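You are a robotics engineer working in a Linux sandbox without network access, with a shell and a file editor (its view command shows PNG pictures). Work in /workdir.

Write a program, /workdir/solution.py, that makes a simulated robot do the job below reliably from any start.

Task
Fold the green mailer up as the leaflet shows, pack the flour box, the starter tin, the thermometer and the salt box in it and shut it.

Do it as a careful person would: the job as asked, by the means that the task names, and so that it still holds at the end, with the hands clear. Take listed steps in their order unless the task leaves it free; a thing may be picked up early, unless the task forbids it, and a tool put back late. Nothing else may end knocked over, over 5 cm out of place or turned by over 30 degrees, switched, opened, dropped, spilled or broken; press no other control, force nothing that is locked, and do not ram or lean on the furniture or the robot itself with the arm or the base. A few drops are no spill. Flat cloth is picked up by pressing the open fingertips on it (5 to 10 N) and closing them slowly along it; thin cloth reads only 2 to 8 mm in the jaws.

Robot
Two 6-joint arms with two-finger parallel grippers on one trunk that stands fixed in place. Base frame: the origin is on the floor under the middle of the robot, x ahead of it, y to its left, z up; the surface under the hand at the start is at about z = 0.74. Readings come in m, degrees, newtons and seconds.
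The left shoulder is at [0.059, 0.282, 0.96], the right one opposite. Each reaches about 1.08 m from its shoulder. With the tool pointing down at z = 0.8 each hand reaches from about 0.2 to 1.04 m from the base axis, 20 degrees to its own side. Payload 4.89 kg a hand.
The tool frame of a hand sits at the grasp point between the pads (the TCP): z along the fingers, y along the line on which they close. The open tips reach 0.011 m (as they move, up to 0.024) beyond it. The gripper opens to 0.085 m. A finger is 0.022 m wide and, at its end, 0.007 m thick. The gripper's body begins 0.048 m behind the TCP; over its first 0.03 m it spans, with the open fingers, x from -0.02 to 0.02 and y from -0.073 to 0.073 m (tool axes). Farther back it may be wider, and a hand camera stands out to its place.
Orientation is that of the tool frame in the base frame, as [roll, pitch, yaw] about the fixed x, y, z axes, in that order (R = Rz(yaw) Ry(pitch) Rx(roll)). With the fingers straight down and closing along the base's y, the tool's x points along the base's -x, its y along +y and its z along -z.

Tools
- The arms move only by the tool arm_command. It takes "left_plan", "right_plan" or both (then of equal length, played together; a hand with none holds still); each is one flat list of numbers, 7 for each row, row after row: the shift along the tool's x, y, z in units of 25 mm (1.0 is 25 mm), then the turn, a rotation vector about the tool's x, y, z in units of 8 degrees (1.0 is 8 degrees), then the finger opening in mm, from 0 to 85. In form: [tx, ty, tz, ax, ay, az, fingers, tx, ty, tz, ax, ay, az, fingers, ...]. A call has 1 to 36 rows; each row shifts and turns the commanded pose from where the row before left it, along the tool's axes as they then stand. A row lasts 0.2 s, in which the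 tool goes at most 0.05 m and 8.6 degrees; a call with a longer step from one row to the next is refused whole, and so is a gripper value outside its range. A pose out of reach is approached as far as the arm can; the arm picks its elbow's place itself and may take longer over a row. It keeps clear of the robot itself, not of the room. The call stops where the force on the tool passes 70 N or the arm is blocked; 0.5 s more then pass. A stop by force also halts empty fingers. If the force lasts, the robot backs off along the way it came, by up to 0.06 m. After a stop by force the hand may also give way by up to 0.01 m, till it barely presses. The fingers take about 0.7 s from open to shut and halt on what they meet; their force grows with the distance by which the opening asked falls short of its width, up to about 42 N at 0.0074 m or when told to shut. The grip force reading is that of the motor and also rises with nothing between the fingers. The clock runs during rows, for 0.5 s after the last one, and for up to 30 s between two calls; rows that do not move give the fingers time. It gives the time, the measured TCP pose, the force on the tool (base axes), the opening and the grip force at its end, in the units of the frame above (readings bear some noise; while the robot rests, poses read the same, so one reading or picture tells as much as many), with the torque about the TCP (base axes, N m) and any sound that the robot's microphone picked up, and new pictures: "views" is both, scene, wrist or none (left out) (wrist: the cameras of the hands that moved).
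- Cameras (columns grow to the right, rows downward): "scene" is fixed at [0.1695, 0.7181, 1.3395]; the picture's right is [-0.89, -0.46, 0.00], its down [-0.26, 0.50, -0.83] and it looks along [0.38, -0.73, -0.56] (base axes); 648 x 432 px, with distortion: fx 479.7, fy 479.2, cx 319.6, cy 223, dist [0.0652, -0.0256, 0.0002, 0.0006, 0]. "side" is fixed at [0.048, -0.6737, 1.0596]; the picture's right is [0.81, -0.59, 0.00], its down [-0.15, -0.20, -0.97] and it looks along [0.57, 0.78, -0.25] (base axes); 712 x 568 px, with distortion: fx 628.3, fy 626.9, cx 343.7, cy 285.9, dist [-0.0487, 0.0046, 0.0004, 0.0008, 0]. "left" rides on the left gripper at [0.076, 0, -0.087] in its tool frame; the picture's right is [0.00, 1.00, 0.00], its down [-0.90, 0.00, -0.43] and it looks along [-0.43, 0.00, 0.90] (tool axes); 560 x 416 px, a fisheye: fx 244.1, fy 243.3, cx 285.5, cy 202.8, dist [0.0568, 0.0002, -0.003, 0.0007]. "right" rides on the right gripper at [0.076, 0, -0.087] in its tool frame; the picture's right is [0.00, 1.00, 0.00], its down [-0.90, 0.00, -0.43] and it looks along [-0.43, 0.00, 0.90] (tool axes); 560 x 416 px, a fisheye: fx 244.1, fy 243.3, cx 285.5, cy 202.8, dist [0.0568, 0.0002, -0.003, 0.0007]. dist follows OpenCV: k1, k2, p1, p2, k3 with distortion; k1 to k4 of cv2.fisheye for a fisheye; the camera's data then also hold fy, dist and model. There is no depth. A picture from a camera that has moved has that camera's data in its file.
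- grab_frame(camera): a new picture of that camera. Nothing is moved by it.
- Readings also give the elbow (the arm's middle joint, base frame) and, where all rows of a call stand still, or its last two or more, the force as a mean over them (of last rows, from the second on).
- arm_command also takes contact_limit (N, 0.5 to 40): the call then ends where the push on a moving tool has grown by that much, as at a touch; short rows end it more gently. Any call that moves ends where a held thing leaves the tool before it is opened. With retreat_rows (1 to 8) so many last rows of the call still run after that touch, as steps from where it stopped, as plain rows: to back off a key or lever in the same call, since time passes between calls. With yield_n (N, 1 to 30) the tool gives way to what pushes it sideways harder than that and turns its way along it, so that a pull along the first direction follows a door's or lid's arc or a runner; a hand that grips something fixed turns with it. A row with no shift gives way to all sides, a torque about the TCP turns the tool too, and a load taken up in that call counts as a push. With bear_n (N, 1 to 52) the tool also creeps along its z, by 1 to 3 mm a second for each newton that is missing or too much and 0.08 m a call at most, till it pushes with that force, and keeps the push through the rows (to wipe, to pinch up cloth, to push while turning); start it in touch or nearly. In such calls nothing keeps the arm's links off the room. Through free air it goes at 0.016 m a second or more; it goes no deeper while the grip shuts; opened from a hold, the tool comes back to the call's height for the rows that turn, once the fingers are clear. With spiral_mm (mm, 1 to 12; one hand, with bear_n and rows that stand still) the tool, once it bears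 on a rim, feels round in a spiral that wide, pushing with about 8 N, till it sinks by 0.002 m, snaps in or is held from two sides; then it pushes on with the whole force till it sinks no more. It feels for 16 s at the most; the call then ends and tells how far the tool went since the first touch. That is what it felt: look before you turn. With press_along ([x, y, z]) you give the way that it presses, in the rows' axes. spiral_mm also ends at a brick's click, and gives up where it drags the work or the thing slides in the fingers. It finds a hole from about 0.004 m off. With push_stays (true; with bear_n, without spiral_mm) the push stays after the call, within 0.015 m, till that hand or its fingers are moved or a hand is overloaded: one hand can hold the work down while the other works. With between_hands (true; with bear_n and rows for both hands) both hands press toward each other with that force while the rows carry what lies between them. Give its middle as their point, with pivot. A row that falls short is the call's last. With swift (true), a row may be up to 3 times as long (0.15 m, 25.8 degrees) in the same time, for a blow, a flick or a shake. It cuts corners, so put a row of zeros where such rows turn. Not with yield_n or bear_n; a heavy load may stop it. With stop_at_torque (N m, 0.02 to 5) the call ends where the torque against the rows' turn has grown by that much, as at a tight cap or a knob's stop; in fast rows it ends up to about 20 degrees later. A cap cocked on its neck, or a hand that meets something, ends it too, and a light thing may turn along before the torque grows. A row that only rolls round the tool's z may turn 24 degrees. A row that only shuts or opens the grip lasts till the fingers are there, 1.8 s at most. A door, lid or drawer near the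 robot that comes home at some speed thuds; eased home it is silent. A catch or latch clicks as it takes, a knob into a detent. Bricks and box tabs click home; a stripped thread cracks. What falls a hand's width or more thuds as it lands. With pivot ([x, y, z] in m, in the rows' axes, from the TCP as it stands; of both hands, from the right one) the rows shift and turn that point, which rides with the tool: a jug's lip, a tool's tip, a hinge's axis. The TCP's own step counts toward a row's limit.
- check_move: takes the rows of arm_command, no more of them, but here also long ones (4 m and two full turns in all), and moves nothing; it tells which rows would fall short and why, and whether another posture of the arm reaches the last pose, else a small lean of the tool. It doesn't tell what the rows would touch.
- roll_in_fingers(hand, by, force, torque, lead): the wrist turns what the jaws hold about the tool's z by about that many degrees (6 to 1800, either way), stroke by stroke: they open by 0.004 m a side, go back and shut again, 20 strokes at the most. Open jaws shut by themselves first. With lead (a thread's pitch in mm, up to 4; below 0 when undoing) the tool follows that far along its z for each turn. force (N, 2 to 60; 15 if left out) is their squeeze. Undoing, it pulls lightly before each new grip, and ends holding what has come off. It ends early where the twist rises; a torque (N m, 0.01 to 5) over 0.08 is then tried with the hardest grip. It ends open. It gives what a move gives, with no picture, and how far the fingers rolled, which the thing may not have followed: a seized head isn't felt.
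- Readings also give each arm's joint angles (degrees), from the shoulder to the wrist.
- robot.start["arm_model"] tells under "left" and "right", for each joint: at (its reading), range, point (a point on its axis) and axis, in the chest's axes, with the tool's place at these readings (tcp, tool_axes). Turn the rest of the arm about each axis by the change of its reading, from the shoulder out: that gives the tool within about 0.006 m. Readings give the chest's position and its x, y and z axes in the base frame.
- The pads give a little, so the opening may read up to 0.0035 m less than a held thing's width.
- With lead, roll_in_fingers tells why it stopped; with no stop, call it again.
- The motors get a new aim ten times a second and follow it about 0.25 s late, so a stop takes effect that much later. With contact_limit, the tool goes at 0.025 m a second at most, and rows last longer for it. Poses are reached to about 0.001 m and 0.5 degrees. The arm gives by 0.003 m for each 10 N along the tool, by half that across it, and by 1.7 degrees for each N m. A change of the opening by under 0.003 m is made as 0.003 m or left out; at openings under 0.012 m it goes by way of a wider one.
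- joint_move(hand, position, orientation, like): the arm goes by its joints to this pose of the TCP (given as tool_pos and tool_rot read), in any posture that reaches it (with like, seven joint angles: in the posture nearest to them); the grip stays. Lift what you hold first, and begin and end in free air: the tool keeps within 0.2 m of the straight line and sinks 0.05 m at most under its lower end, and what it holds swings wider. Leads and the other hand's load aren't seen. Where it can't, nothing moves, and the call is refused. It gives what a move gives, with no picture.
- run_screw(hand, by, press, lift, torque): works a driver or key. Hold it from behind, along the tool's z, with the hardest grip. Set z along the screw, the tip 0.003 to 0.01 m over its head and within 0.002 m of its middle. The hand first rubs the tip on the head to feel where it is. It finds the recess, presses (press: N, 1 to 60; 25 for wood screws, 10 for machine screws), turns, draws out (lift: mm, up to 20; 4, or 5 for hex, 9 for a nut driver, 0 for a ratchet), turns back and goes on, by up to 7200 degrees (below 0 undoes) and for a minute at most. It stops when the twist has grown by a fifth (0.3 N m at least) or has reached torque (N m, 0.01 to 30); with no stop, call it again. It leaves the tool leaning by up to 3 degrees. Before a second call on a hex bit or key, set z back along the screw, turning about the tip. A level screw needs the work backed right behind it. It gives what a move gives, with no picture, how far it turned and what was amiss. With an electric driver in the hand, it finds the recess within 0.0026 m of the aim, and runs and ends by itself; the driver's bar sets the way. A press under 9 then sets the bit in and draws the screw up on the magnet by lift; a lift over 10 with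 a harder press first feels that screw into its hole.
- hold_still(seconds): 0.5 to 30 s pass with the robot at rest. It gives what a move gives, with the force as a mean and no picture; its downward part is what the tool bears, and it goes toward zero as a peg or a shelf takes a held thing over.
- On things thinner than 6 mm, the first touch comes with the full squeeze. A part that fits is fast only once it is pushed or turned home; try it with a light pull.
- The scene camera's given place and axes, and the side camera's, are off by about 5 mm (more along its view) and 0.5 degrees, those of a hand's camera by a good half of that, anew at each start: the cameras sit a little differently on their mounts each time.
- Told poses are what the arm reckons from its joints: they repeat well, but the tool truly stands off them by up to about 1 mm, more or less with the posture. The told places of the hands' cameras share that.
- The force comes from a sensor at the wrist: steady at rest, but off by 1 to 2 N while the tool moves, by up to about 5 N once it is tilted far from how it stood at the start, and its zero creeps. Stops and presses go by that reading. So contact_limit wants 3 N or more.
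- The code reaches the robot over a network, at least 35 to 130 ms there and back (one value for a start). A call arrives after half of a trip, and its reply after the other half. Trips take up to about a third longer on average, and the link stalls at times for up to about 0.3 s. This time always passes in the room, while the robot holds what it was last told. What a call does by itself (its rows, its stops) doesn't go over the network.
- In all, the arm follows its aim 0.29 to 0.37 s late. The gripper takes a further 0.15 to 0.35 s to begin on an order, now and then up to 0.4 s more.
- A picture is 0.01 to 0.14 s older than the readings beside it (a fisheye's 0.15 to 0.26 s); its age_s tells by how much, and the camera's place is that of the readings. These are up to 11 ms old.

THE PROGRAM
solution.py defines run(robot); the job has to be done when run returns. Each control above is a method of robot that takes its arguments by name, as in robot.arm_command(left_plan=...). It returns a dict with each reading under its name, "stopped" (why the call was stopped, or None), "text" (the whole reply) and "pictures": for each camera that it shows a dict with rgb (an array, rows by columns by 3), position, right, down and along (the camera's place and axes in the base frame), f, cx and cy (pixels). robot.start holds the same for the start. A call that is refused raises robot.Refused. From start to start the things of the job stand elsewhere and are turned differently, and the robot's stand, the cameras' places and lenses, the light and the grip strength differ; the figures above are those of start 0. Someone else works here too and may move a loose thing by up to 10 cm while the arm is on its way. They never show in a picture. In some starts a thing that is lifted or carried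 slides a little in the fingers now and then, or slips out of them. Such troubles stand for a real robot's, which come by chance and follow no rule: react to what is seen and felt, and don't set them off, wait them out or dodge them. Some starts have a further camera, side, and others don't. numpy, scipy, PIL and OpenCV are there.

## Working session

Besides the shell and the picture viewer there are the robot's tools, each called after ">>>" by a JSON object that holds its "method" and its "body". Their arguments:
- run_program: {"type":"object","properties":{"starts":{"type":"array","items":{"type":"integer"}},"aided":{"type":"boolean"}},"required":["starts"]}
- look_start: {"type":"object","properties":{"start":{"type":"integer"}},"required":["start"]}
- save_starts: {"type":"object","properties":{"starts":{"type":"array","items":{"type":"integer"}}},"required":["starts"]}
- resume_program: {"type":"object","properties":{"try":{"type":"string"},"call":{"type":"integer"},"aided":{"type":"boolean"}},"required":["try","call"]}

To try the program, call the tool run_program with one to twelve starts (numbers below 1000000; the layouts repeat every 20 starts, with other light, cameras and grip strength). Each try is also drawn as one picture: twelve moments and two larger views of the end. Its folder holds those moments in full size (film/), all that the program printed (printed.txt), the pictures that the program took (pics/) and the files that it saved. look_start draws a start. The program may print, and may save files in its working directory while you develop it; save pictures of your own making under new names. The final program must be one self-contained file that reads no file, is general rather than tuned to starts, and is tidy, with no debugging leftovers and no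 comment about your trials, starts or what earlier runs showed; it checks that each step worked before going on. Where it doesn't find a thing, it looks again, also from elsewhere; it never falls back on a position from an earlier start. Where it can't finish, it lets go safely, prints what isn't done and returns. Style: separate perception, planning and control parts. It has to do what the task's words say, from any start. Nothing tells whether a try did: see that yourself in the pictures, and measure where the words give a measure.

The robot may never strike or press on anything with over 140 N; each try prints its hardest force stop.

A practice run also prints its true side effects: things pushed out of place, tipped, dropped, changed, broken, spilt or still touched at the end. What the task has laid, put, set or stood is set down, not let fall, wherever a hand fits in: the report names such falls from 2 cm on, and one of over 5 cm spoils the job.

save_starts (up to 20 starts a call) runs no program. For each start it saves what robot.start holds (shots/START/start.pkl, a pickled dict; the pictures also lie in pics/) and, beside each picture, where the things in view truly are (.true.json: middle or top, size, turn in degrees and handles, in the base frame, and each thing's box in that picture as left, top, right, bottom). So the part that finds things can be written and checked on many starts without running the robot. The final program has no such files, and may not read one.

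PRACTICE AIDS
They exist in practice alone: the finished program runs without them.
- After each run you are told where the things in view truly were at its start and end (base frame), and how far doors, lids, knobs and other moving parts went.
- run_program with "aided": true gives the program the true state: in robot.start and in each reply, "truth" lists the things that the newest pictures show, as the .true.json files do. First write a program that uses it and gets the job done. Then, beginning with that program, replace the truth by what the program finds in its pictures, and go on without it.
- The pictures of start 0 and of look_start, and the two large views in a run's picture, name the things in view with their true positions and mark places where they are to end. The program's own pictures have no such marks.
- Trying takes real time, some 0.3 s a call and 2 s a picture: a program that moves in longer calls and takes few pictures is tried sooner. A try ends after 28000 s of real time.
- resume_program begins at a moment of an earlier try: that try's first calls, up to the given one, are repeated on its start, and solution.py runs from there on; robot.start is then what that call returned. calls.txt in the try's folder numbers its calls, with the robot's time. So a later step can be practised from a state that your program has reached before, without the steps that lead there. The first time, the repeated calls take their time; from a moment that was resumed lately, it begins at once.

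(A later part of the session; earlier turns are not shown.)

```bash
cd /workdir && ls && wc -l src/*.py
```

```text
dev
dry
lg
mk
old
pics
runs
shots
sm
solution.py
src
start0
tmp
  550 src/control.py
  196 src/geo.py
  309 src/plan.py
  311 src/see.py
 1366 total
```

```bash
cd /workdir && cat src/plan.py
```

```text
# ---------------------------------------------------------------- planning (all poses in the mailer's frame)

# A fold: the poses that bend the crease, the seconds for which it is held so that it sets, and the way out.
Stroke = namedtuple('Stroke', 'push dwell leave')
WALLS_UP = {'front': 90, 'back': 90}
STIFFNESS = 2.3
EDGE_GIVE = 4.8
PACKING_LEAN = -14


def pause(pose):
    return [pose] * 3


def in_rows(starts, paths, step):
    """Cuts the hands' paths into equally many rows, none longer than `step` or 8 degrees."""
    rows, now = {side: [] for side in paths}, dict(starts)
    for i in range(max(map(len, paths.values()))):
        goals = {side: path[min(i, len(path) - 1)] for side, path in paths.items()}
        count = int(max(max(separation(now[side], goal) / (step, 8)) for side, goal in goals.items()) + 0.999) or 1
        for side, (q, Q, gap) in goals.items():
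            p, R, _ = now[side]
            rows[side] += [(p + (q - p) * share, R @ turn(*(rotation_vector(R.T @ Q) * share)), gap)
                           for share in np.arange(1, count + 1) / count]
        now.update(goals)
    return rows


def look_pose(side, yaw):
    """Beside and above the mailer; further forward for the hand that the mailer's turn takes away from the robot."""
    return V(30 if side * yaw > -15 else -60, side * 215, 250), attitude(0, 15), 20


def overhead_pose(side):
    """The camera turned inward and looking straight down."""
    return V(20, side * 130, 200), attitude(90 * side, 0, 25 * side), 85


def beside(side, pose):
    """A place in front of the mailer or on the hand's own side, clear of it however it is folded, turned as for this pose."""
    (x, y, z), R, gap = pose
    if x > -90 and side * y < 235:
        x, y = np.clip(x, -40, 100), side * 235
    return V(x, y, max(z, 190)), R, gap


def clearance(pose, mailer):
    """How near a hand in this pose comes to the mailer's edges."""
    edges = (mailer.carry(BORDER[0], np.c_[BORDER[1], np.zeros(len(BORDER[1]))]) - mailer.origin) @ mailer.axes
    return cKDTree(edges).query(hand_points(pose))[0].min()


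def handier_place(mailer, things):
    """The (x, y, yaw) in the base frame, in easy reach of both arms, to which the mailer can slide past these things."""
    now = V(*(mailer.place[key] for key in ('x', 'y', 'yaw')))
    footprint, with_lid = cKDTree(BORDER[1][BORDER[1][:, 0] < 113]), cKDTree(BORDER[1])

    def room(outline, x, y, yaw):
        return min((outline.query((thing[:2] - (x, y)) @ turn(0, 0, yaw)[:2, :2])[0] for thing in things), default=99)

    def cost(place):
        least = min(room(with_lid, *place), *(room(footprint, *step) for step in np.linspace(now, place, 4)[1:]))
        return np.sum(np.abs((place - (600, 0, 0)) / (60, 70, 13)) ** 3) + (max(0, 48 - least) / 6) ** 2

    places = [V(now[0] + x, now[1] + y, now[2] * share)
              for x in range(-45, 106, 15) for y in range(-80, 81, 20) for share in np.linspace(0, 1, 7)]
    best = min(places, key=cost)
    return best if cost(best) < cost(now) - 1.2 else None


def base_hold():
    return tip_at(V(12, 0, CARD), attitude(0, 22), 85, x=-11)


def back_hold(side):
    return tip_at(V(90, 30 * side, CARD), attitude(-90 * side, 25, 10 * side), 0, x=11, y=7 * side)


def flap_hold(side):
    return tip_at(V(0, side * 185, CARD), attitude(-90 * side, 0, 30 * side), 76, x=11)


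def rim_hold(side):
    return tip_at(V(-17, side * 95.5, 60.2), attitude(-90 * side, 0, 20 * side), 43, x=-3.5)


def wall_grip(side, gap, roll=0):
    """The jaws round the front wall, with the mailer rolled about its bottom edge on that hand's side."""
    p, R, _ = tip_at(V(-54.3, 35 * side, 34), attitude(-90 * side, 0, 32 * side), 0)
    rolled, edge = turn(-side * roll, 0, 0), V(0, 94 * side, 0)
    return edge + rolled @ (p - edge), rolled @ R, gap


def high_grip(side, gap):
    """The jaws round the top of the front wall, clear of the packed things and of a folded wing."""
    return opened(tip_at(V(-54.3, 26 * side, 44), attitude(-90 * side, 0, 12 * side), 0), gap)


def at_front_edge(side, near, far, lean=0):
    """Both fingertips facing the front wall's free edge, each at (distance inside that edge, height over the table)."""
    dx, dz = np.subtract(near, far)
    spread = V(dx, side * np.sqrt(57 ** 2 - dx ** 2 - dz ** 2), dz)
    R = turn(*np.degrees(np.cross((0, side, 0), spread / 57))) @ attitude(0, -lean)
    return tip_at(V(far[0] - 112.5, -side * 28.5, far[1]) + spread / 2, R, 50, x=-11)


def edge_push(side, depth):
    return at_front_edge(side, (depth, -0.3), (depth - 5, 1))


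def scoop_path(side, depth):
    """One finger drags the flat front wall's edge up, the other gets in lower and lifts the wall to 75 degrees."""
    def under(angle):
        x, _, z = on_panel('front', {'front': angle}, (-112.5, 0, 0))
        lean, trailing = np.interp(z, [8, 28], [0, 30]), np.interp(z, [18, 32], [1, 0])
        slope = max(angle, 90 - lean)
        tip = (V(x + 112.5 + depth - EDGE_GIVE, z) + np.interp(z, [25, 60], [6.5, 12]) * V(cos(slope), -sin(slope))
               + np.interp(angle + lean, [50, 90], [EDGE_GIVE, 0]) * V(cos(angle), -sin(angle)))
        return at_front_edge(side, tip + trailing * V(-5, 7.5), tip, lean)

    handover = [at_front_edge(side, (depth + near, 9), (depth + far, 1.5)) for near, far in ((0.5, -5), (-2, 0.35), (-4.5, 0.35))]
    lift = [under(angle) for angle in (*np.linspace(8, 43, 14)[1:], *range(47, 76, 4))]
    back = under(45)
    return handover, lift, [under(65), under(55), back, shifted(back, -15, 0, 10), shifted(back, -25, 40 * side, 90)]


def off_table(pose):
    return backed(pose, max(0, 3 - hand_points(pose)[:, 2].min()) / -pose[1][2, 2])


def base_stroke(side, front):
    """Stands the base up by its creased front wall, which creases the back wall while that is held down."""
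    def push(a, bend=5):
        spot = np.interp(a, [0, 30], [-100, -68]), -20 * side
        return off_table(behind('front', {'base': a, 'front': front + bend}, spot, attitude(0, -35, 10 * side)))

    start = shifted(push(0, -8), -10)
    return Stroke([shifted(start, z=100), *pause(shifted(start, z=20)), *pause(start), *(push(a) for a in range(0, 93, 4))], 3,
                  [*(push(a) for a in range(84, 29, -6)), shifted(push(30), -30, 40 * side, 40)])


def base_down(side):
    """Tips the blank from its back wall on to its base again, drawing it a little away from the leaflet."""
    path = [tip_at(on_panel('base', {'base': a}, (5, 30 * side, CARD + 1)) - (np.interp(a, [25, 50], [10, 0]), 0, 0),
                   back_hold(side)[1], 0) for a in range(72, -1, -6)]
    return [shifted(path[0], 25, 0, 15), *path, *pause(path[-1]), shifted(path[-1], z=60)]


def back_stroke(side, angle):
    """Pushes the lid up and over from behind, slides down it to the back wall and folds that far over."""
    def push(a, distance):
        R = attitude(-90 * side, np.interp(a, [70, 110, 125, 150], [0, 20, 15, 5]), side * np.interp(a, [70, 115], [50, 12]))
        bend = np.interp(distance, [58, 200], [0, 9]) * np.clip((a - angle) / 40, 0, 1)
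        panels = 'back' if distance < 58 else ['lid', 'tuck', f'{HAND[side]} wing']
        spot = 54.3 + distance, side * np.interp(a, [80, 115], [56, 0])
        return behind(panels, {'back': a, 'lid': bend}, spot, R, extra=1.5 * (distance < 100))

    start, end = push(angle - 12, 198), push(124, 48)[0]
    way_in = [shifted(start, -60, 130 * side, 100), *pause(shifted(start, 0, 80 * side))]
    over = [push(a, 198) for a in np.arange(angle - 12, 116, 6)]
    slide = [push(np.interp(distance, [48, 198], [128, 116]), distance) for distance in range(183, 47, -15)]
    way_out = [(end + V(x, y * side, z), attitude(-90 * side, lean_x, lean_y * side), 0)
               for x, y, z, lean_x, lean_y in ((45, 0, 15, 25, 40), (75, 70, 30, 25, 45), (75, 160, 60, 0, 30))]
    return Stroke([*way_in, *over, *slide, *(push(a, 48) for a in range(132, 169, 3))], 12,
                  [*(push(a, 48) for a in range(164, 123, -8)), *way_out])


def front_stroke(side, angle):
    def push(a):
        R = attitude(0, np.interp(a, [20, 90, 150], [-35, -25, -15]), 10 * side)
        return off_table(behind('front', {'front': a}, (-100.3, -20 * side), R, extra=1.5 * (a > 100)))

    start = shifted(push(angle - 8), -10)
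    over = [push(a) for a in (*np.arange(angle - 8, 130, 6), *range(132, 169, 3))]
    return Stroke([shifted(start, z=100), *pause(shifted(start, z=20)), *pause(start), *over], 14,
                  [*(push(a) for a in range(162, 69, -10)), shifted(push(72), -20, 20 * side, 90)])


def ear_stroke(side, wall):
    """Sweeps the ear of the front or back wall from its outside round to the inside of the mailer."""
    name, way = f'{HAND[side]} {wall} ear', 1 if wall == 'back' else -1

    def push(a):
        angles = {'front': 90, 'back': np.interp(a, [30, 130], [92, 80]), name: a}
        lean_x = np.interp(a, [-40, 0, 100], [10, 0, -12] if wall == 'back' else [-20, -10, 0])
        R = attitude(0, lean_x, side * (48 if wall == 'back' else 25))
        return behind(name, angles, (way * 80, side * np.interp(a, [30, 100], [128, 124])), R)

    start = push(-65)
    way_in = [shifted(start, 15 * way, 90 * side, 110), shifted(start, 15 * way, 70 * side, 15), shifted(start, 15 * way)]
    return Stroke([*way_in, *(push(a) for a in range(-65, 156, 10))], 2,
                  [*(push(a) for a in range(143, 70, -12)), backed(shifted(push(71), 0, 5 * side), 100)])


def upright_stroke(side, angle):
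    """Nudges a back wall that leans outward upright again, by way of the lid."""
    def push(a):
        return behind(['lid', f'{HAND[side]} wing'], {'back': a}, (150, 95 * side), attitude(0, 10, 45 * side))

    start = push(angle - 12)
    return Stroke([shifted(start, 0, 120 * side, 40), shifted(start, 0, 80 * side), start,
                   *(push(a) for a in np.linspace(angle - 6, 98, 9))], 1, [*pause(start), shifted(start, 0, 110 * side, 10)])


def under_side_flap(side):
    pose = tip_at(V(-8, 192 * side, 31), attitude(0, -8, 60 * side), 0)
    return [shifted(pose, 0, 40 * side, 100), shifted(pose, 0, 60 * side), pose]


def side_wall_path(side, outer, top, inner):
    """Raises the side wall from these angles and rolls its inner panel over the ears, down to the base."""
    tag = HAND[side]

    def push(a, b, c, distance, lean, gap):
        angles = {**WALLS_UP, f'{tag} outer': a, f'{tag} top': b, f'{tag} inner': c}
        return behind(f'{tag} inner', angles, (-8, side * (158.7 + distance)), attitude(0, -8, side * lean), gap, -side)

    rise = [push(a, max(top, 7), max(inner, 7), 40, np.interp(a, [35, 85], [60, 0]), np.interp(a, [60, 85], [0, 42]))
            for a in np.arange(90, max(outer - 15, 19), -5)[::-1]]
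    roll = [push(91, b, max(inner, 12), np.interp(b, [20, 78], [42, 36]), 0, 42) for b in np.arange(78, max(top, 13), -8)[::-1]]
    return rise + pause(rise[-1]) + roll


def astride_side_wall(side, gap, height):
    """One finger just outside the side wall and the other inside it, with their tips at this height."""
    return tip_at(V(-8, side * (np.interp(gap, [10, 18], [95.5, 96.5]) - gap / 2), height), attitude(0, -8), gap)


def squeeze_path(side):
    """Swings the inner panel against the ears, rising meanwhile so that its tabs can ride over the base."""
    path = [astride_side_wall(side, gap, height) for gap, height in
            ((36, 17), (31, 15), (27, 16.5), (23, 19.5), (19, 22.5), (15, 25.5), (11, 28)) for _ in range(2)]
    return path + pause(opened(path[-1], 0)) * 2


def on_side_wall(side, x):
    return tip_at(V(x, 90 * side, 60), attitude(0, -14), 0, x=11)


def wing_stroke(side):
    name = f'{HAND[side]} wing'

    def push(a):
        angles = {**BUILT, 'lid': 9 * cos(a) * np.clip(a / 15, 0, 1), name: a}
        return behind(name, angles, (164.5, side * 121.5), attitude(0, np.interp(a, [0, 100], [0, -12]), 48 * side))

    start = push(-15)
    way_in = [shifted(start, 10, 90 * side, 70), shifted(start, 10, 50 * side), start]
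    return Stroke([*way_in, *(push(a) for a in range(-10, 171, 10))], 18,
                  [*(push(a) for a in range(163, 66, -12)), backed(shifted(push(67), 0, 5 * side), 80)])


def pick_pose(item, centre, yaw, lean):
    """The open jaws across the item, their tips a little above the table."""
    return opened(tip_at(V(*centre[:2], 6), turn(0, 0, yaw) @ attitude(0, lean), item.width), item.width + 22)


def finger_room(item, centre, yaw):
    """The places, level with the item's top, through which the open fingers come down."""
    grid = [(x, side * (item.width / 2 + y), 0) for side in HAND for x in range(-15, 16, 5) for y in range(12, 33, 4)]
    return V(*centre[:2], item.height) + np.array(grid) @ turn(0, 0, yaw).T


def place_pose(item):
    R = turn(item.side * item.tilt, 0, 0) @ attitude(0, PACKING_LEAN)
    tips = V(0, item.side * item.offset, CARD + item.level + 6 + item.width / 2 * sin(item.tilt))
    return opened(tip_at(tips, R, item.width), item.width - 5)


def carry_path(side, pick, place):
    """From the table round the standing lid to the side of the mailer, low over the other things."""
    (x, y, _), R, gap = pick
    y = side * max(side * y, 260)
    return [shifted(pick, z=38), (V(x, y, 66), R, gap), (V(-10, y, 66), place[1], gap), by_wall(side, place, 66)]


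def by_wall(side, place, height):
    return V(-10, side * 200, height), *place[1:]


def lid_down(side, lid, tuck):
    """Brings the lid down by its tuck flap, goes over the flap's edge and draws that up and in, which creases the flap."""
    def on_flap(a):
        angles = {**BUILT, 'lid': a, 'tuck': max(tuck, np.clip(a / 5, 0, 3))}
        spot = 217.5 + np.interp(a, [64, 86], [30, 46]), 8 * side
        return behind('tuck', angles, spot, attitude(0, np.interp(a, [10, 50], [15, 0])), 30)

    def at_edge(x, z, lean):
        return backed(tip_at(V(x, 8 * side, z), attitude(0, lean), 30, x=-11), -14)

    down = [on_flap(a) for a in np.arange(86, lid - 16, -6)[::-1]]
    draw = [at_edge(*spot) for spot in ((-88, 32, 0), (-84, 44, 0), (-77, 57, 0), (-67, 70, -3), (-56, 80, -6), (-40, 84, -14))]
    way_in = [shifted(down[0], 15, 150 * side, 10), shifted(down[0], 15, 0, 10)]
    way_out = [shifted(draw[-1], x, 0, z) for x, z in ((-25, 5), (-50, 30), (-50, 75))]
    return way_in + down, pause(draw[0]) + draw[1:] + pause(draw[-1]) + way_out


def tuck_in(side):
    """Curls the creased tuck flap under with a fingertip and drags it down inside the front wall."""
    spots = ((-60, 158, -35), (-60, 143, -35), (-65, 120, -35), (-62, 103, -33), (-55, 97, -30), (-47, 96, -27),
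             (-39.5, 95, -25), *[(-33.5, 92, -25)] * 3, (-36.5, 83, -22), (-38.5, 74, -20), *[(-40.5, 66.5, -18)] * 3)
    path = [tip_at(V(x, 8 * side, z), attitude(0, lean), 30, x=-11) for x, z, lean in spots]
    return path + [shifted(path[-1], -12, 0, 3), shifted(path[-1], -12, 0, 55)]


def on_lid(side):
    return tip_at(V(-36, 8 * side, 61.2), attitude(0, -10), 30, x=11)
```

```bash
cd /workdir && cat src/control.py | head -330
```

```text
# ---------------------------------------------------------------- control

class Failed(Exception):
    """A step did not go as planned."""


# A thing in a hand, and the pose in the base frame in which it was taken.
Load = namedtuple('Load', 'side item taken')


class Hands:
    """Moves the arms through poses in the base frame and reads their sensors."""

    def __init__(self, robot):
        self.robot, self.reply = robot, robot.start
        self.aim = {side: self.pose(side) for side in HAND}
        self.eyes = {side: Eye(robot.start['pictures'][hand]) for side, hand in HAND.items()}
        self.bearing, self.load, self.clicks = None, None, 0

    def call(self, tool, **arguments):
        try:
            self.reply = getattr(self.robot, tool)(**arguments)
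        except self.robot.Refused as refusal:
            raise Failed(f'the robot refused a move: {refusal}')
        self.clicks += sum(line.count('click') for line in self.reply['text'].splitlines() if line.startswith('heard'))

    def pose(self, side):
        position, angles, opening = (self.reply[f'{HAND[side]}_{name}'] for name in ('tool_pos', 'tool_rot', 'opening'))
        return V(*position) * 1000, Rotation.from_euler('xyz', angles, degrees=True).as_matrix(), min(opening * 1000, 85)

    def force(self, side):
        return V(*self.reply[f'{HAND[side]}_contact_force'])

    def grips(self, side, width, tolerance):
        return abs(self.pose(side)[2] - width) < tolerance and self.reply[f'{HAND[side]}_gripper_force'] > 6

    def rest(self, seconds=0.5):
        self.call('hold_still', seconds=seconds)

    def adopt(self, side):
        """Takes the measured pose for the commanded one."""
        self.aim[side] = *self.pose(side)[:2], self.aim[side][2]

    def settle(self):
        """Lets the free hands come to rest, and takes up any drift between their commanded and measured poses."""
        self.rest()
        for side in HAND:
            if side != self.bearing and max(separation(self.aim[side], self.pose(side)) / (2.2, 1.5)) > 1:
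                self.adopt(side)

    def view(self, side, picture=None):
        picture = picture or self.robot.grab_frame(camera=HAND[side])['pictures'][HAND[side]]
        return View(picture, self.eyes[side], self.pose(side), self.pose(-side))

    def plans(self, paths):
        """The arguments that ask the robot for these paths."""
        def rows(path):
            return [float(number) for (p, R, _), (q, Q, gap) in zip(path, path[1:])
                    for number in (*((q - p) @ R / 25), *(rotation_vector(R.T @ Q) / 8), np.clip(gap, 0, 85))]
        return {f'{HAND[side]}_plan': rows([self.aim[side], *path]) for side, path in paths.items()}

    def reaches(self, side, path):
        return 'short' not in self.robot.check_move(**self.plans({side: path}))['text']

    def move(self, paths, step=40, **options):
        """Takes each hand through its list of poses, in time with the other; tells whether a touch ended the move."""
        paths = in_rows(self.aim, paths, step)
        for _ in range(40):
            before = dict(self.aim)
            self.call('arm_command', **self.plans({side: path[:36] for side, path in paths.items()}), **options)
            self.aim.update({side: path[:36][-1] for side, path in paths.items()})
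            stop, short = self.reply['stopped'], 'out of reach' in self.reply['text']
            for side in HAND if stop else paths if short else ():
                self.adopt(side)
            if self.load and not self.grips(self.load.side, self.load.item.width, 4):
                self.load = None
                raise Failed('the thing left the fingers')
            if short:
                raise Failed('a pose is out of reach')
            if stop and 'left the tool' not in stop:
                if 'contact_limit' in options:
                    return True
                raise Failed(f'the arm was stopped: {stop}')
            paths = {side: path[int(re.search(r'row (\d+)', stop)[1]) - 1 if stop else 36:] for side, path in paths.items()}
            if not all(paths.values()):
                return False
            if stop:
                held = {side: [before[side]] for side in HAND if side not in paths and side != self.bearing}
                paths = in_rows(self.aim, {**held, **paths}, step)
        raise Failed('the arm keeps being stopped')

    def bear(self, side, force):
        """Presses straight down from where the hand is, and keeps that up until the hand is moved."""
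        self.call('arm_command', **self.plans({side: [self.aim[side]] * 6}), bear_n=force, push_stays=True,
                  press_along=(-self.aim[side][1][2]).tolist())
        self.adopt(side)
        self.bearing = side
        if self.force(side)[2] < 0.6 * force:
            raise Failed('the hold did not take')


class Job:
    """The steps of the task. The lead hand is the one on whose side the lid lies nearer to the robot."""

    def __init__(self, robot):
        self.hands, self.mailer = Hands(robot), Mailer(560, 0, 0)
        self.lead, self.views, self.things, self.pinching, self.taken_over_wall, self.done = 1, [], {}, set(), set(), set()

    # ---- moving about

    def move(self, paths, **options):
        return self.hands.move({side: [self.mailer.to_base(pose) for pose in path] for side, path in paths.items()}, **options)

    def go(self, side, *poses, **options):
        return self.move({side: poses}, **options)

    def aim(self, side):
        return self.mailer.from_base(self.hands.aim[side])

    def force(self, side):
        return self.hands.force(side) @ self.mailer.axes

    def approach(self, side, *poses):
        self.go(side, beside(side, poses[0]), *poses)

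    def lower(self, side, pose, limit=6):
        if self.go(side, pose, contact_limit=limit):
            raise Failed('something is in the way')

    def withdraw(self, side):
        """Draws a hand that is still at work back along its fingers."""
        pose = self.aim(side)
        if self.hands.bearing == side:
            self.go(side, shifted(pose, z=12), step=4)
            self.hands.bearing = None
        elif side in self.pinching:
            self.go(side, *pause(opened(pose, 26)))
            self.pinching.remove(side)
        pose = self.aim(side)
        if pose[0][2] < 130:
            try:
                self.go(side, backed(pose, min(130 - pose[0][2], 90) / max(-pose[1][2, 2], 0.7)))
            except Failed:
                self.go(side, shifted(self.aim(side), z=60))

    def park(self):
        for side in sorted(HAND, key=lambda side: side == self.hands.bearing or side in self.pinching):
            self.withdraw(side)
        paths = {side: [beside(side, self.aim(side)), look_pose(side, self.mailer.place['yaw'])] for side in HAND}
        if self.hands.load:
            side = self.hands.load.side
            paths[side][1] = opened(paths[side][1], self.aim(side)[2])
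        self.move({side: path for side, path in paths.items() if max(separation(self.aim(side), path[-1])) > 4}
                  or {self.lead: [self.aim(self.lead)]})
        self.hands.settle()

    # ---- looking

    def find_mailer(self):
        """Finds the flat blank, and from views of it the errors of the cameras' mounts."""
        views = [self.hands.view(side, self.hands.reply['pictures'][hand]) for side, hand in HAND.items()]
        self.seek(views)
        for _ in range(3):
            self.lead = 1 if self.mailer.place['yaw'] >= 0 else -1
            self.look()
            felt_at = self.mailer.origin
            self.feel_height(-self.lead)
            self.look()
            for view in self.views:
                view.eye.table_colour = table_colour(view, self.mailer)
            views = [self.hands.view(side, view.picture) for side, view in zip(HAND, self.views)]
            for side in HAND:
                self.go(side, overhead_pose(side))
                self.hands.settle()
                views.append(self.hands.view(side))
                self.park()
            if min(fit(views, self.mailer, cameras=True)) > 0.4 and np.linalg.norm(self.mailer.origin - felt_at) < 25:
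                self.note_things(views)
                return self.look()
            for eye in self.hands.eyes.values():
                eye.error[:] = 0
        raise Failed('the views of the blank do not agree')

    def feel_height(self, side):
        """Learns the table's height by touching the flat blank."""
        pose = at_front_edge(side, (80, CARD), (80, CARD))
        self.approach(side, shifted(pose, z=70), shifted(pose, z=25))
        unloaded = self.force(side)[2]
        if not self.go(side, shifted(pose, z=-15), contact_limit=4):
            raise Failed('the blank was not felt')
        self.mailer.place['z'] += self.aim(side)[0][2] - pose[0][2] + (self.force(side)[2] - unloaded) / STIFFNESS

    def seek(self, views):
        """Searches the table for the mailer, in these views and if need be from other places."""
        for x in (None, 450, 650):
            if x:
                self.hands.move({side: [(V(x, side * 220, TABLE + 320), attitude(0, 15), 85)] for side in HAND})
                self.hands.settle()
                views = [self.hands.view(side) for side in HAND]
            self.mailer.place.update(x=560, y=0, yaw=0)
            search(views, self.mailer, 260, 64)
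            if max(fit(views, self.mailer)) > 0.35:
                return
        raise Failed('the mailer is not to be seen')

    def look(self, *doubts):
        """Takes the hands clear and brings the mailer's place and angles up to date.

        Each doubt is a list of the ways in which some creases may stand.
        """
        for _ in range(3):
            self.park()
            self.views = [self.hands.view(side) for side in HAND]
            before = self.mailer.origin
            if locate(self.views, self.mailer, doubts) < 0.3:
                self.seek(self.views)
            elif np.linalg.norm(self.mailer.origin - before) < 25:
                return
        raise Failed('the mailer does not look as it should')

    def last_view(self, side):
        return self.views[list(HAND).index(side)]

    def sight(self, view, item, around, span):
        """The item's place and turn in the mailer's frame, sought round a point in that frame; or None."""
        found = find_item(view, item, self.mailer.origin + self.mailer.axes @ around + UP * item.height, span)
        return found and Sighting((found.centre - self.mailer.origin) @ self.mailer.axes, found.yaw - self.mailer.place['yaw'])

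    def scan(self, view, item, side):
        """Like sight, for all of the table that lies on this side of the mailer."""
        return self.sight(view, item, V(620 - self.mailer.place['x'], side * 330, 0) @ self.mailer.axes, (320, 240))

    def note_things(self, views):
        for item in ITEMS:
            for view in views:
                found = view.eye is self.hands.eyes[item.side] and self.scan(view, item, item.side)
                if found:
                    self.things[item.name] = self.mailer.origin + self.mailer.axes @ found.centre

    def check_place(self, side):
        """Makes sure, through this hand's camera, that the mailer is still where it was."""
        self.hands.rest()
        if displaced(self.last_view(side), self.hands.view(side), self.mailer):
            raise Failed('the mailer has been moved')

    # ---- holding

    def press(self, side, pose, force):
        self.approach(side, shifted(pose, z=80), shifted(pose, z=30))
        self.lower(side, shifted(pose, z=5))
        self.hands.bear(side, force)

    def pinch(self, side, pose):
        self.approach(side, backed(pose, 130), backed(pose, 45))
        self.lower(side, pose)
        self.pinching.add(side)
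        self.go(side, *pause(opened(pose, 0)) * 2)
        if not self.hands.grips(side, CARD, 2):
            raise Failed('the front wall is not in the jaws')
        self.check_place(-side)

    def fold(self, side, stroke, **angles):
        self.approach(side, *stroke.push)
        self.hands.rest(stroke.dwell)
        self.mailer.angles.update(angles)
        self.go(side, *stroke.leave)

    # ---- folding

    def crease_front(self, push):
        side = -self.lead
        self.press(self.lead, base_hold(), 34)
        self.check_place(side)
        start = at_front_edge(side, (-7, 0), (-12, 1.3))
        self.go(side, shifted(start, -20, 20 * side, 70), *pause(shifted(start, z=8)))
        self.go(side, start, step=3)
        self.hands.rest()
        unloaded, depth = self.force(side)[0], EDGE_GIVE
        while True:
            self.go(side, edge_push(side, depth), step=2)
            missing = push - (unloaded - self.force(side)[0])
            if missing < 0.7:
                break
            depth += max((missing + 0.3) / STIFFNESS, 0.7)
            if depth > 16:
                raise Failed('the edge of the front wall was not felt')
        handover, lift, way_out = scoop_path(side, depth)
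        self.go(side, *handover, step=1.5)
        self.go(side, *lift)
        self.mailer.angles['front'] = 34
        self.go(side, *way_out)

    def crease_back(self):
        holder = self.lead
        self.press(holder, back_hold(holder), 22)
        self.check_place(-holder)
        self.fold(-holder, base_stroke(-holder, self.mailer.angles['front']), base=45, back=45)
        self.withdraw(holder)
        self.hands.settle()
        self.mailer.angles.update(base=0, back=38)
        self.go(holder, *base_down(holder))

    def raise_wall(self, wall, plan):
        self.press(-self.lead, flap_hold(-self.lead), 34)
        self.check_place(self.lead)
        self.fold(self.lead, plan(self.lead, self.mailer.angles[wall]),
                  **{wall: 95}, **{f'{hand} {wall} ear': -38 for hand in HAND.values()})

    def slide_into_reach(self):
        """Takes the mailer by its front wall and slides it to where both hands can get round it."""
        self.note_things(self.views)
        goal = handier_place(self.mailer, list(self.things.values()))
        if goal is not None:
            side, grip = -self.lead, wall_grip(-self.lead, 0)
            self.pinch(side, opened(grip, 44))
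            now = [self.mailer.place[key] for key in ('x', 'y', 'yaw')]
            self.hands.move({side: [Mailer(*place).to_base(grip) for place in np.linspace(now, goal, 16)[1:]]})
            self.mailer.place.update(zip(('x', 'y', 'yaw'), goal))
        self.done.add('slide')

    def fold_ears(self, side):
        self.pinch(-side, wall_grip(-side, 44))
        for wall in ('back', 'front'):
            name = f'{HAND[side]} {wall} ear'
            if self.mailer.angles[name] < 60:
                self.fold(side, ear_stroke(side, wall), **{name: 80})

    def right_back_wall(self):
```

```bash
cd /workdir && sed -n 331,560p src/control.py
```

```text
        self.pinch(-self.lead, wall_grip(-self.lead, 44))
        self.fold(self.lead, upright_stroke(self.lead, self.mailer.angles['back']), back=91)

    def roll_side_wall(self, side):
        tag = HAND[side]
        angles = [self.mailer.angles[f'{tag} {name}'] for name in ('outer', 'top', 'inner')]
        path = side_wall_path(side, *angles)
        self.pinch(-side, wall_grip(-side, 44))
        if angles[0] < 25:
            *way_in, under = under_side_flap(side)
            self.approach(side, way_in[0])
            self.move({-side: [wall_grip(-side, 0, roll) for roll in (5, 10, 14)], side: way_in})
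            self.go(side, under)
            self.go(-side, *(wall_grip(-side, 0, roll) for roll in (10, 5, 0)))
        else:
            self.approach(side, *pause(backed(path[0], 60)))
        self.hands.clicks = 0
        self.go(side, *path)
        self.go(side, astride_side_wall(side, 42, 58), astride_side_wall(side, 42, 22), step=5)
        self.pinching.add(side)
        for _ in range(3):
            self.go(side, *squeeze_path(side))
            if self.hands.grips(side, 10, 3):
                break
        else:
            raise Failed('the side wall does not fold flat')
        shut = self.aim(side)
        self.go(side, shifted(shut, z=-18), step=2)
        self.go(side, shifted(shut, z=-10), *pause(opened(shifted(shut, z=-10), 30)))
        self.pinching.remove(side)
        self.mailer.angles.update({name: 90 for name in BUILT if name.startswith(tag)})
        self.go(side, backed(opened(shut, 30), 60), *pause(shifted(on_side_wall(side, -7), z=20)) * 2)
        for x in (-7, -28, 14):
            top = on_side_wall(side, x)
            self.go(side, shifted(top, z=6))
            self.go(side, shifted(top, z=-16), *pause(shifted(top, z=-16)), shifted(top, z=6), step=2)
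            if self.hands.clicks >= 2:
                return

    def fold_wing(self, side):
        self.pinch(-side, high_grip(-side, 26))
        self.fold(side, wing_stroke(side), **{f'{HAND[side]} wing': 100})

    def shut_lid(self):
        side = self.lead
        down, crease = lid_down(side, self.mailer.angles['lid'], self.mailer.angles['tuck'])
        self.press(-side, rim_hold(-side), 32)
        self.check_place(side)
        self.approach(side, *down)
        self.go(side, *crease, step=7)
        self.go(side, *tuck_in(side), step=6)
        self.go(side, shifted(on_lid(side), z=55), shifted(on_lid(side), z=20))
        self.go(side, shifted(on_lid(side), z=-4), step=6)
        self.hands.rest(10)
        self.mailer.angles.update(front=90, lid=90, tuck=90)
        self.go(side, shifted(on_lid(side), z=8), step=6)

    # ---- packing

    def sightings(self, side, item):
        """Looks for the item on this hand's side of the table, from one place after another."""
        view = self.last_view(side)
        for spot in (None, (50, 290), (50, 370), (-70, 330), (150, 330), (50, 460)):
            if spot:
                self.go(side, (V(spot[0], side * spot[1], 260), attitude(0, 20), 85))
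                self.hands.rest()
                view = self.hands.view(side)
            found = self.scan(view, item, side)
            if found:
                yield found, view

    def grasp(self, side, view, item, found):
        """Of the (yaw, lean) of the hand that take the item and that the arm reaches, the roomiest; or None."""
        period = 30 if item.round else 90 if item.length == item.width else 180
        yaws = np.arange((0 if item.round else found.yaw + 150) % period - 150, 151, period)

        def cost(way):
            yaw, lean = way
            room = self.mailer.origin + finger_room(item, found.centre, yaw) @ self.mailer.axes.T
            free = min(clearance(shifted(pick_pose(item, found.centre, *way), z=z), self.mailer) for z in (0, 55, 110))
            return clutter(view, room) + max(0, 25 - free) / 40 + (yaw / 400) ** 2 + 0.7 * (lean != PACKING_LEAN)

        for way in sorted(((yaw, lean) for yaw in yaws for lean in (PACKING_LEAN, 0)), key=cost):
            pose = pick_pose(item, found.centre, *way)
            if self.hands.reaches(side, [self.mailer.to_base(shifted(pose, x, 0, z)) for x, z in ((0, 110), (-5, 0))]):
                return way
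        return None

    def close_in(self, side, item, found, view):
        """Comes down over a sighting, looking again on the way; gives the grasp, or None if the item can't be had there."""
        way = self.grasp(side, view, item, found)
        if not way:
            return None
        for height, span in ((110, 25), (55, 8)):
            self.go(side, shifted(pick_pose(item, found.centre, *way), z=height))
            self.hands.rest()
            view = self.hands.view(side)
            found = self.sight(view, item, found.centre, span)
            if found and height > 100:
                way = self.grasp(side, view, item, found)
            if not (found and way):
                self.go(side, shifted(self.aim(side), z=200 - height))
                return None
        return pick_pose(item, found.centre, *way)

    def pick(self, side, item):
        """Takes the item from this hand's side of the table; tells whether it was there."""
        pose = next(filter(None, (self.close_in(side, item, *sighting) for sighting in self.sightings(side, item))), None)
        if not pose:
            return False
        self.go(side, shifted(pose, z=30))
        self.lower(side, pose)
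        self.go(side, *pause(opened(pose, item.width - 5)) * 2)
        if not self.hands.grips(side, item.width, 4):
            self.go(side, *pause(pose))
            raise Failed(f'the {item.name} is not in the jaws')
        self.hands.load = Load(side, item, self.hands.aim[side])
        self.go(side, *carry_path(side, self.aim(side), place_pose(item)))
        return True

    def set_down(self, pose):
        """Lowers the load toward this pose until it touches, and lets go of it."""
        side, item, _ = self.hands.load
        if not self.go(side, shifted(pose, z=-22), contact_limit=3) or self.aim(side)[0][2] > pose[0][2] + 17:
            raise Failed(f'the {item.name} does not come to rest where it should')
        self.hands.load = None
        self.go(side, *pause(opened(self.aim(side), item.width + 5)) * 2)
        self.go(side, shifted(self.aim(side), z=90))

    def pack(self, item):
        if not self.hands.load and not self.pick(item.side, item):
            if item.name in self.taken_over_wall:
                return self.done.add(item.name)
            if not self.pick(-item.side, item):
                raise Failed(f'the {item.name} is not to be seen within reach')
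        side, place = self.hands.load.side, place_pose(item)
        self.go(side, by_wall(side, place, 66))
        self.check_place(-side)
        self.taken_over_wall.add(item.name)
        self.go(side, by_wall(side, place, 106), shifted(place, z=106 - place[0][2]), shifted(place, z=30))
        self.set_down(place)
        self.done.add(item.name)

    def give_up(self):
        """Puts back what a hand still holds and takes both hands clear."""
        if self.hands.load:
            with suppress(Failed):
                taken = self.mailer.from_base(self.hands.load.taken)
                self.approach(self.hands.load.side, shifted(taken, z=110), shifted(taken, z=25))
                self.set_down(taken)
        for side in HAND:
            with suppress(Failed):
                self.withdraw(side)
        with suppress(Failed):
            self.park()

    # ---- the order of things

    def achieve(self, goal, done, action, *doubts):
        """Repeats an action, each time followed by a look, until its goal is reached."""
        trouble = None
        for _ in range(4):
            if done():
                return
            try:
                trouble = action()
            except Failed as failure:
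                trouble = failure
            self.look(*doubts)
        if not done():
            raise Failed(f'could not {goal}' + (f' ({trouble})' if trouble else ''))

    def bend(self, creases, least, action, *doubts):
        self.achieve(f'fold the {" and the ".join(creases)}', lambda: all(self.mailer.angles[name] >= least for name in creases),
                     action, *doubts)

    def build(self):
        def stands(name, low=0, high=110):
            return [{name: angle} for angle in range(low, high, 5)]

        pushes = iter((11.5, 12.5, 13.5, 14.5))
        self.bend(['front'], 20, lambda: self.crease_front(next(pushes)), stands('front'))
        tipped = [{'base': base, 'back': angle} for angle in range(0, 70, 5) for base in (0, angle)]
        self.achieve('crease the back wall', lambda: self.mailer.angles['back'] >= 22 and self.mailer.angles['base'] < 5,
                     self.crease_back, tipped, stands('front'))
        self.bend(['back'], 84, lambda: self.raise_wall('back', back_stroke), stands('back'))
        self.bend(['front'], 80, lambda: self.raise_wall('front', front_stroke), stands('front'))
        self.achieve('slide the mailer into reach', lambda: 'slide' in self.done, self.slide_into_reach)
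        for side in (self.lead, -self.lead):
            ears = [f'{HAND[side]} {wall} ear' for wall in ('back', 'front')]
            self.bend(ears, 60, lambda: self.fold_ears(side), stands('back', 70), *([{ear: -38}, {ear: 80}] for ear in ears))
        self.bend(['back'], 86, self.right_back_wall, stands('back', 70))
        for side in (self.lead, -self.lead):
            outer, top, inner = (f'{HAND[side]} {name}' for name in ('outer', 'top', 'inner'))
            curls = [{outer: a, top: b, inner: c} for a in range(0, 71, 10) for b, c in ((0, 0), (40, 10), (40, 60))]
            self.bend([outer], 85, lambda: self.roll_side_wall(side), curls)
        self.mailer.angles['back'] = 90

    def fill(self):
        for item in ITEMS:
            self.achieve(f'pack the {item.name}', lambda: item.name in self.done, lambda: self.pack(item))

    def close(self):
        for side in (self.lead, -self.lead):
            wing = f'{HAND[side]} wing'
            self.bend([wing], 80, lambda: self.fold_wing(side), [{wing: angle} for angle in range(0, 71, 10)])
        ajar = [{'lid': lid, 'tuck': tuck} for lid in range(0, 81, 8) for tuck in (0, 25, 55, 80)]
        self.bend(['lid'], 84, self.shut_lid, ajar)


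def run(robot):
    job = Job(robot)
    stages = {'find the mailer': job.find_mailer, 'fold it up': job.build, 'pack it': job.fill, 'shut it': job.close}
    for index, stage in enumerate(stages.values()):
        try:
            stage()
        except Failed as failure:
            print(f'Stopped: {failure}. Not done: {", ".join(list(stages)[index:])}.')
            return job.give_up()
    print('The mailer is folded, packed and shut.')
```

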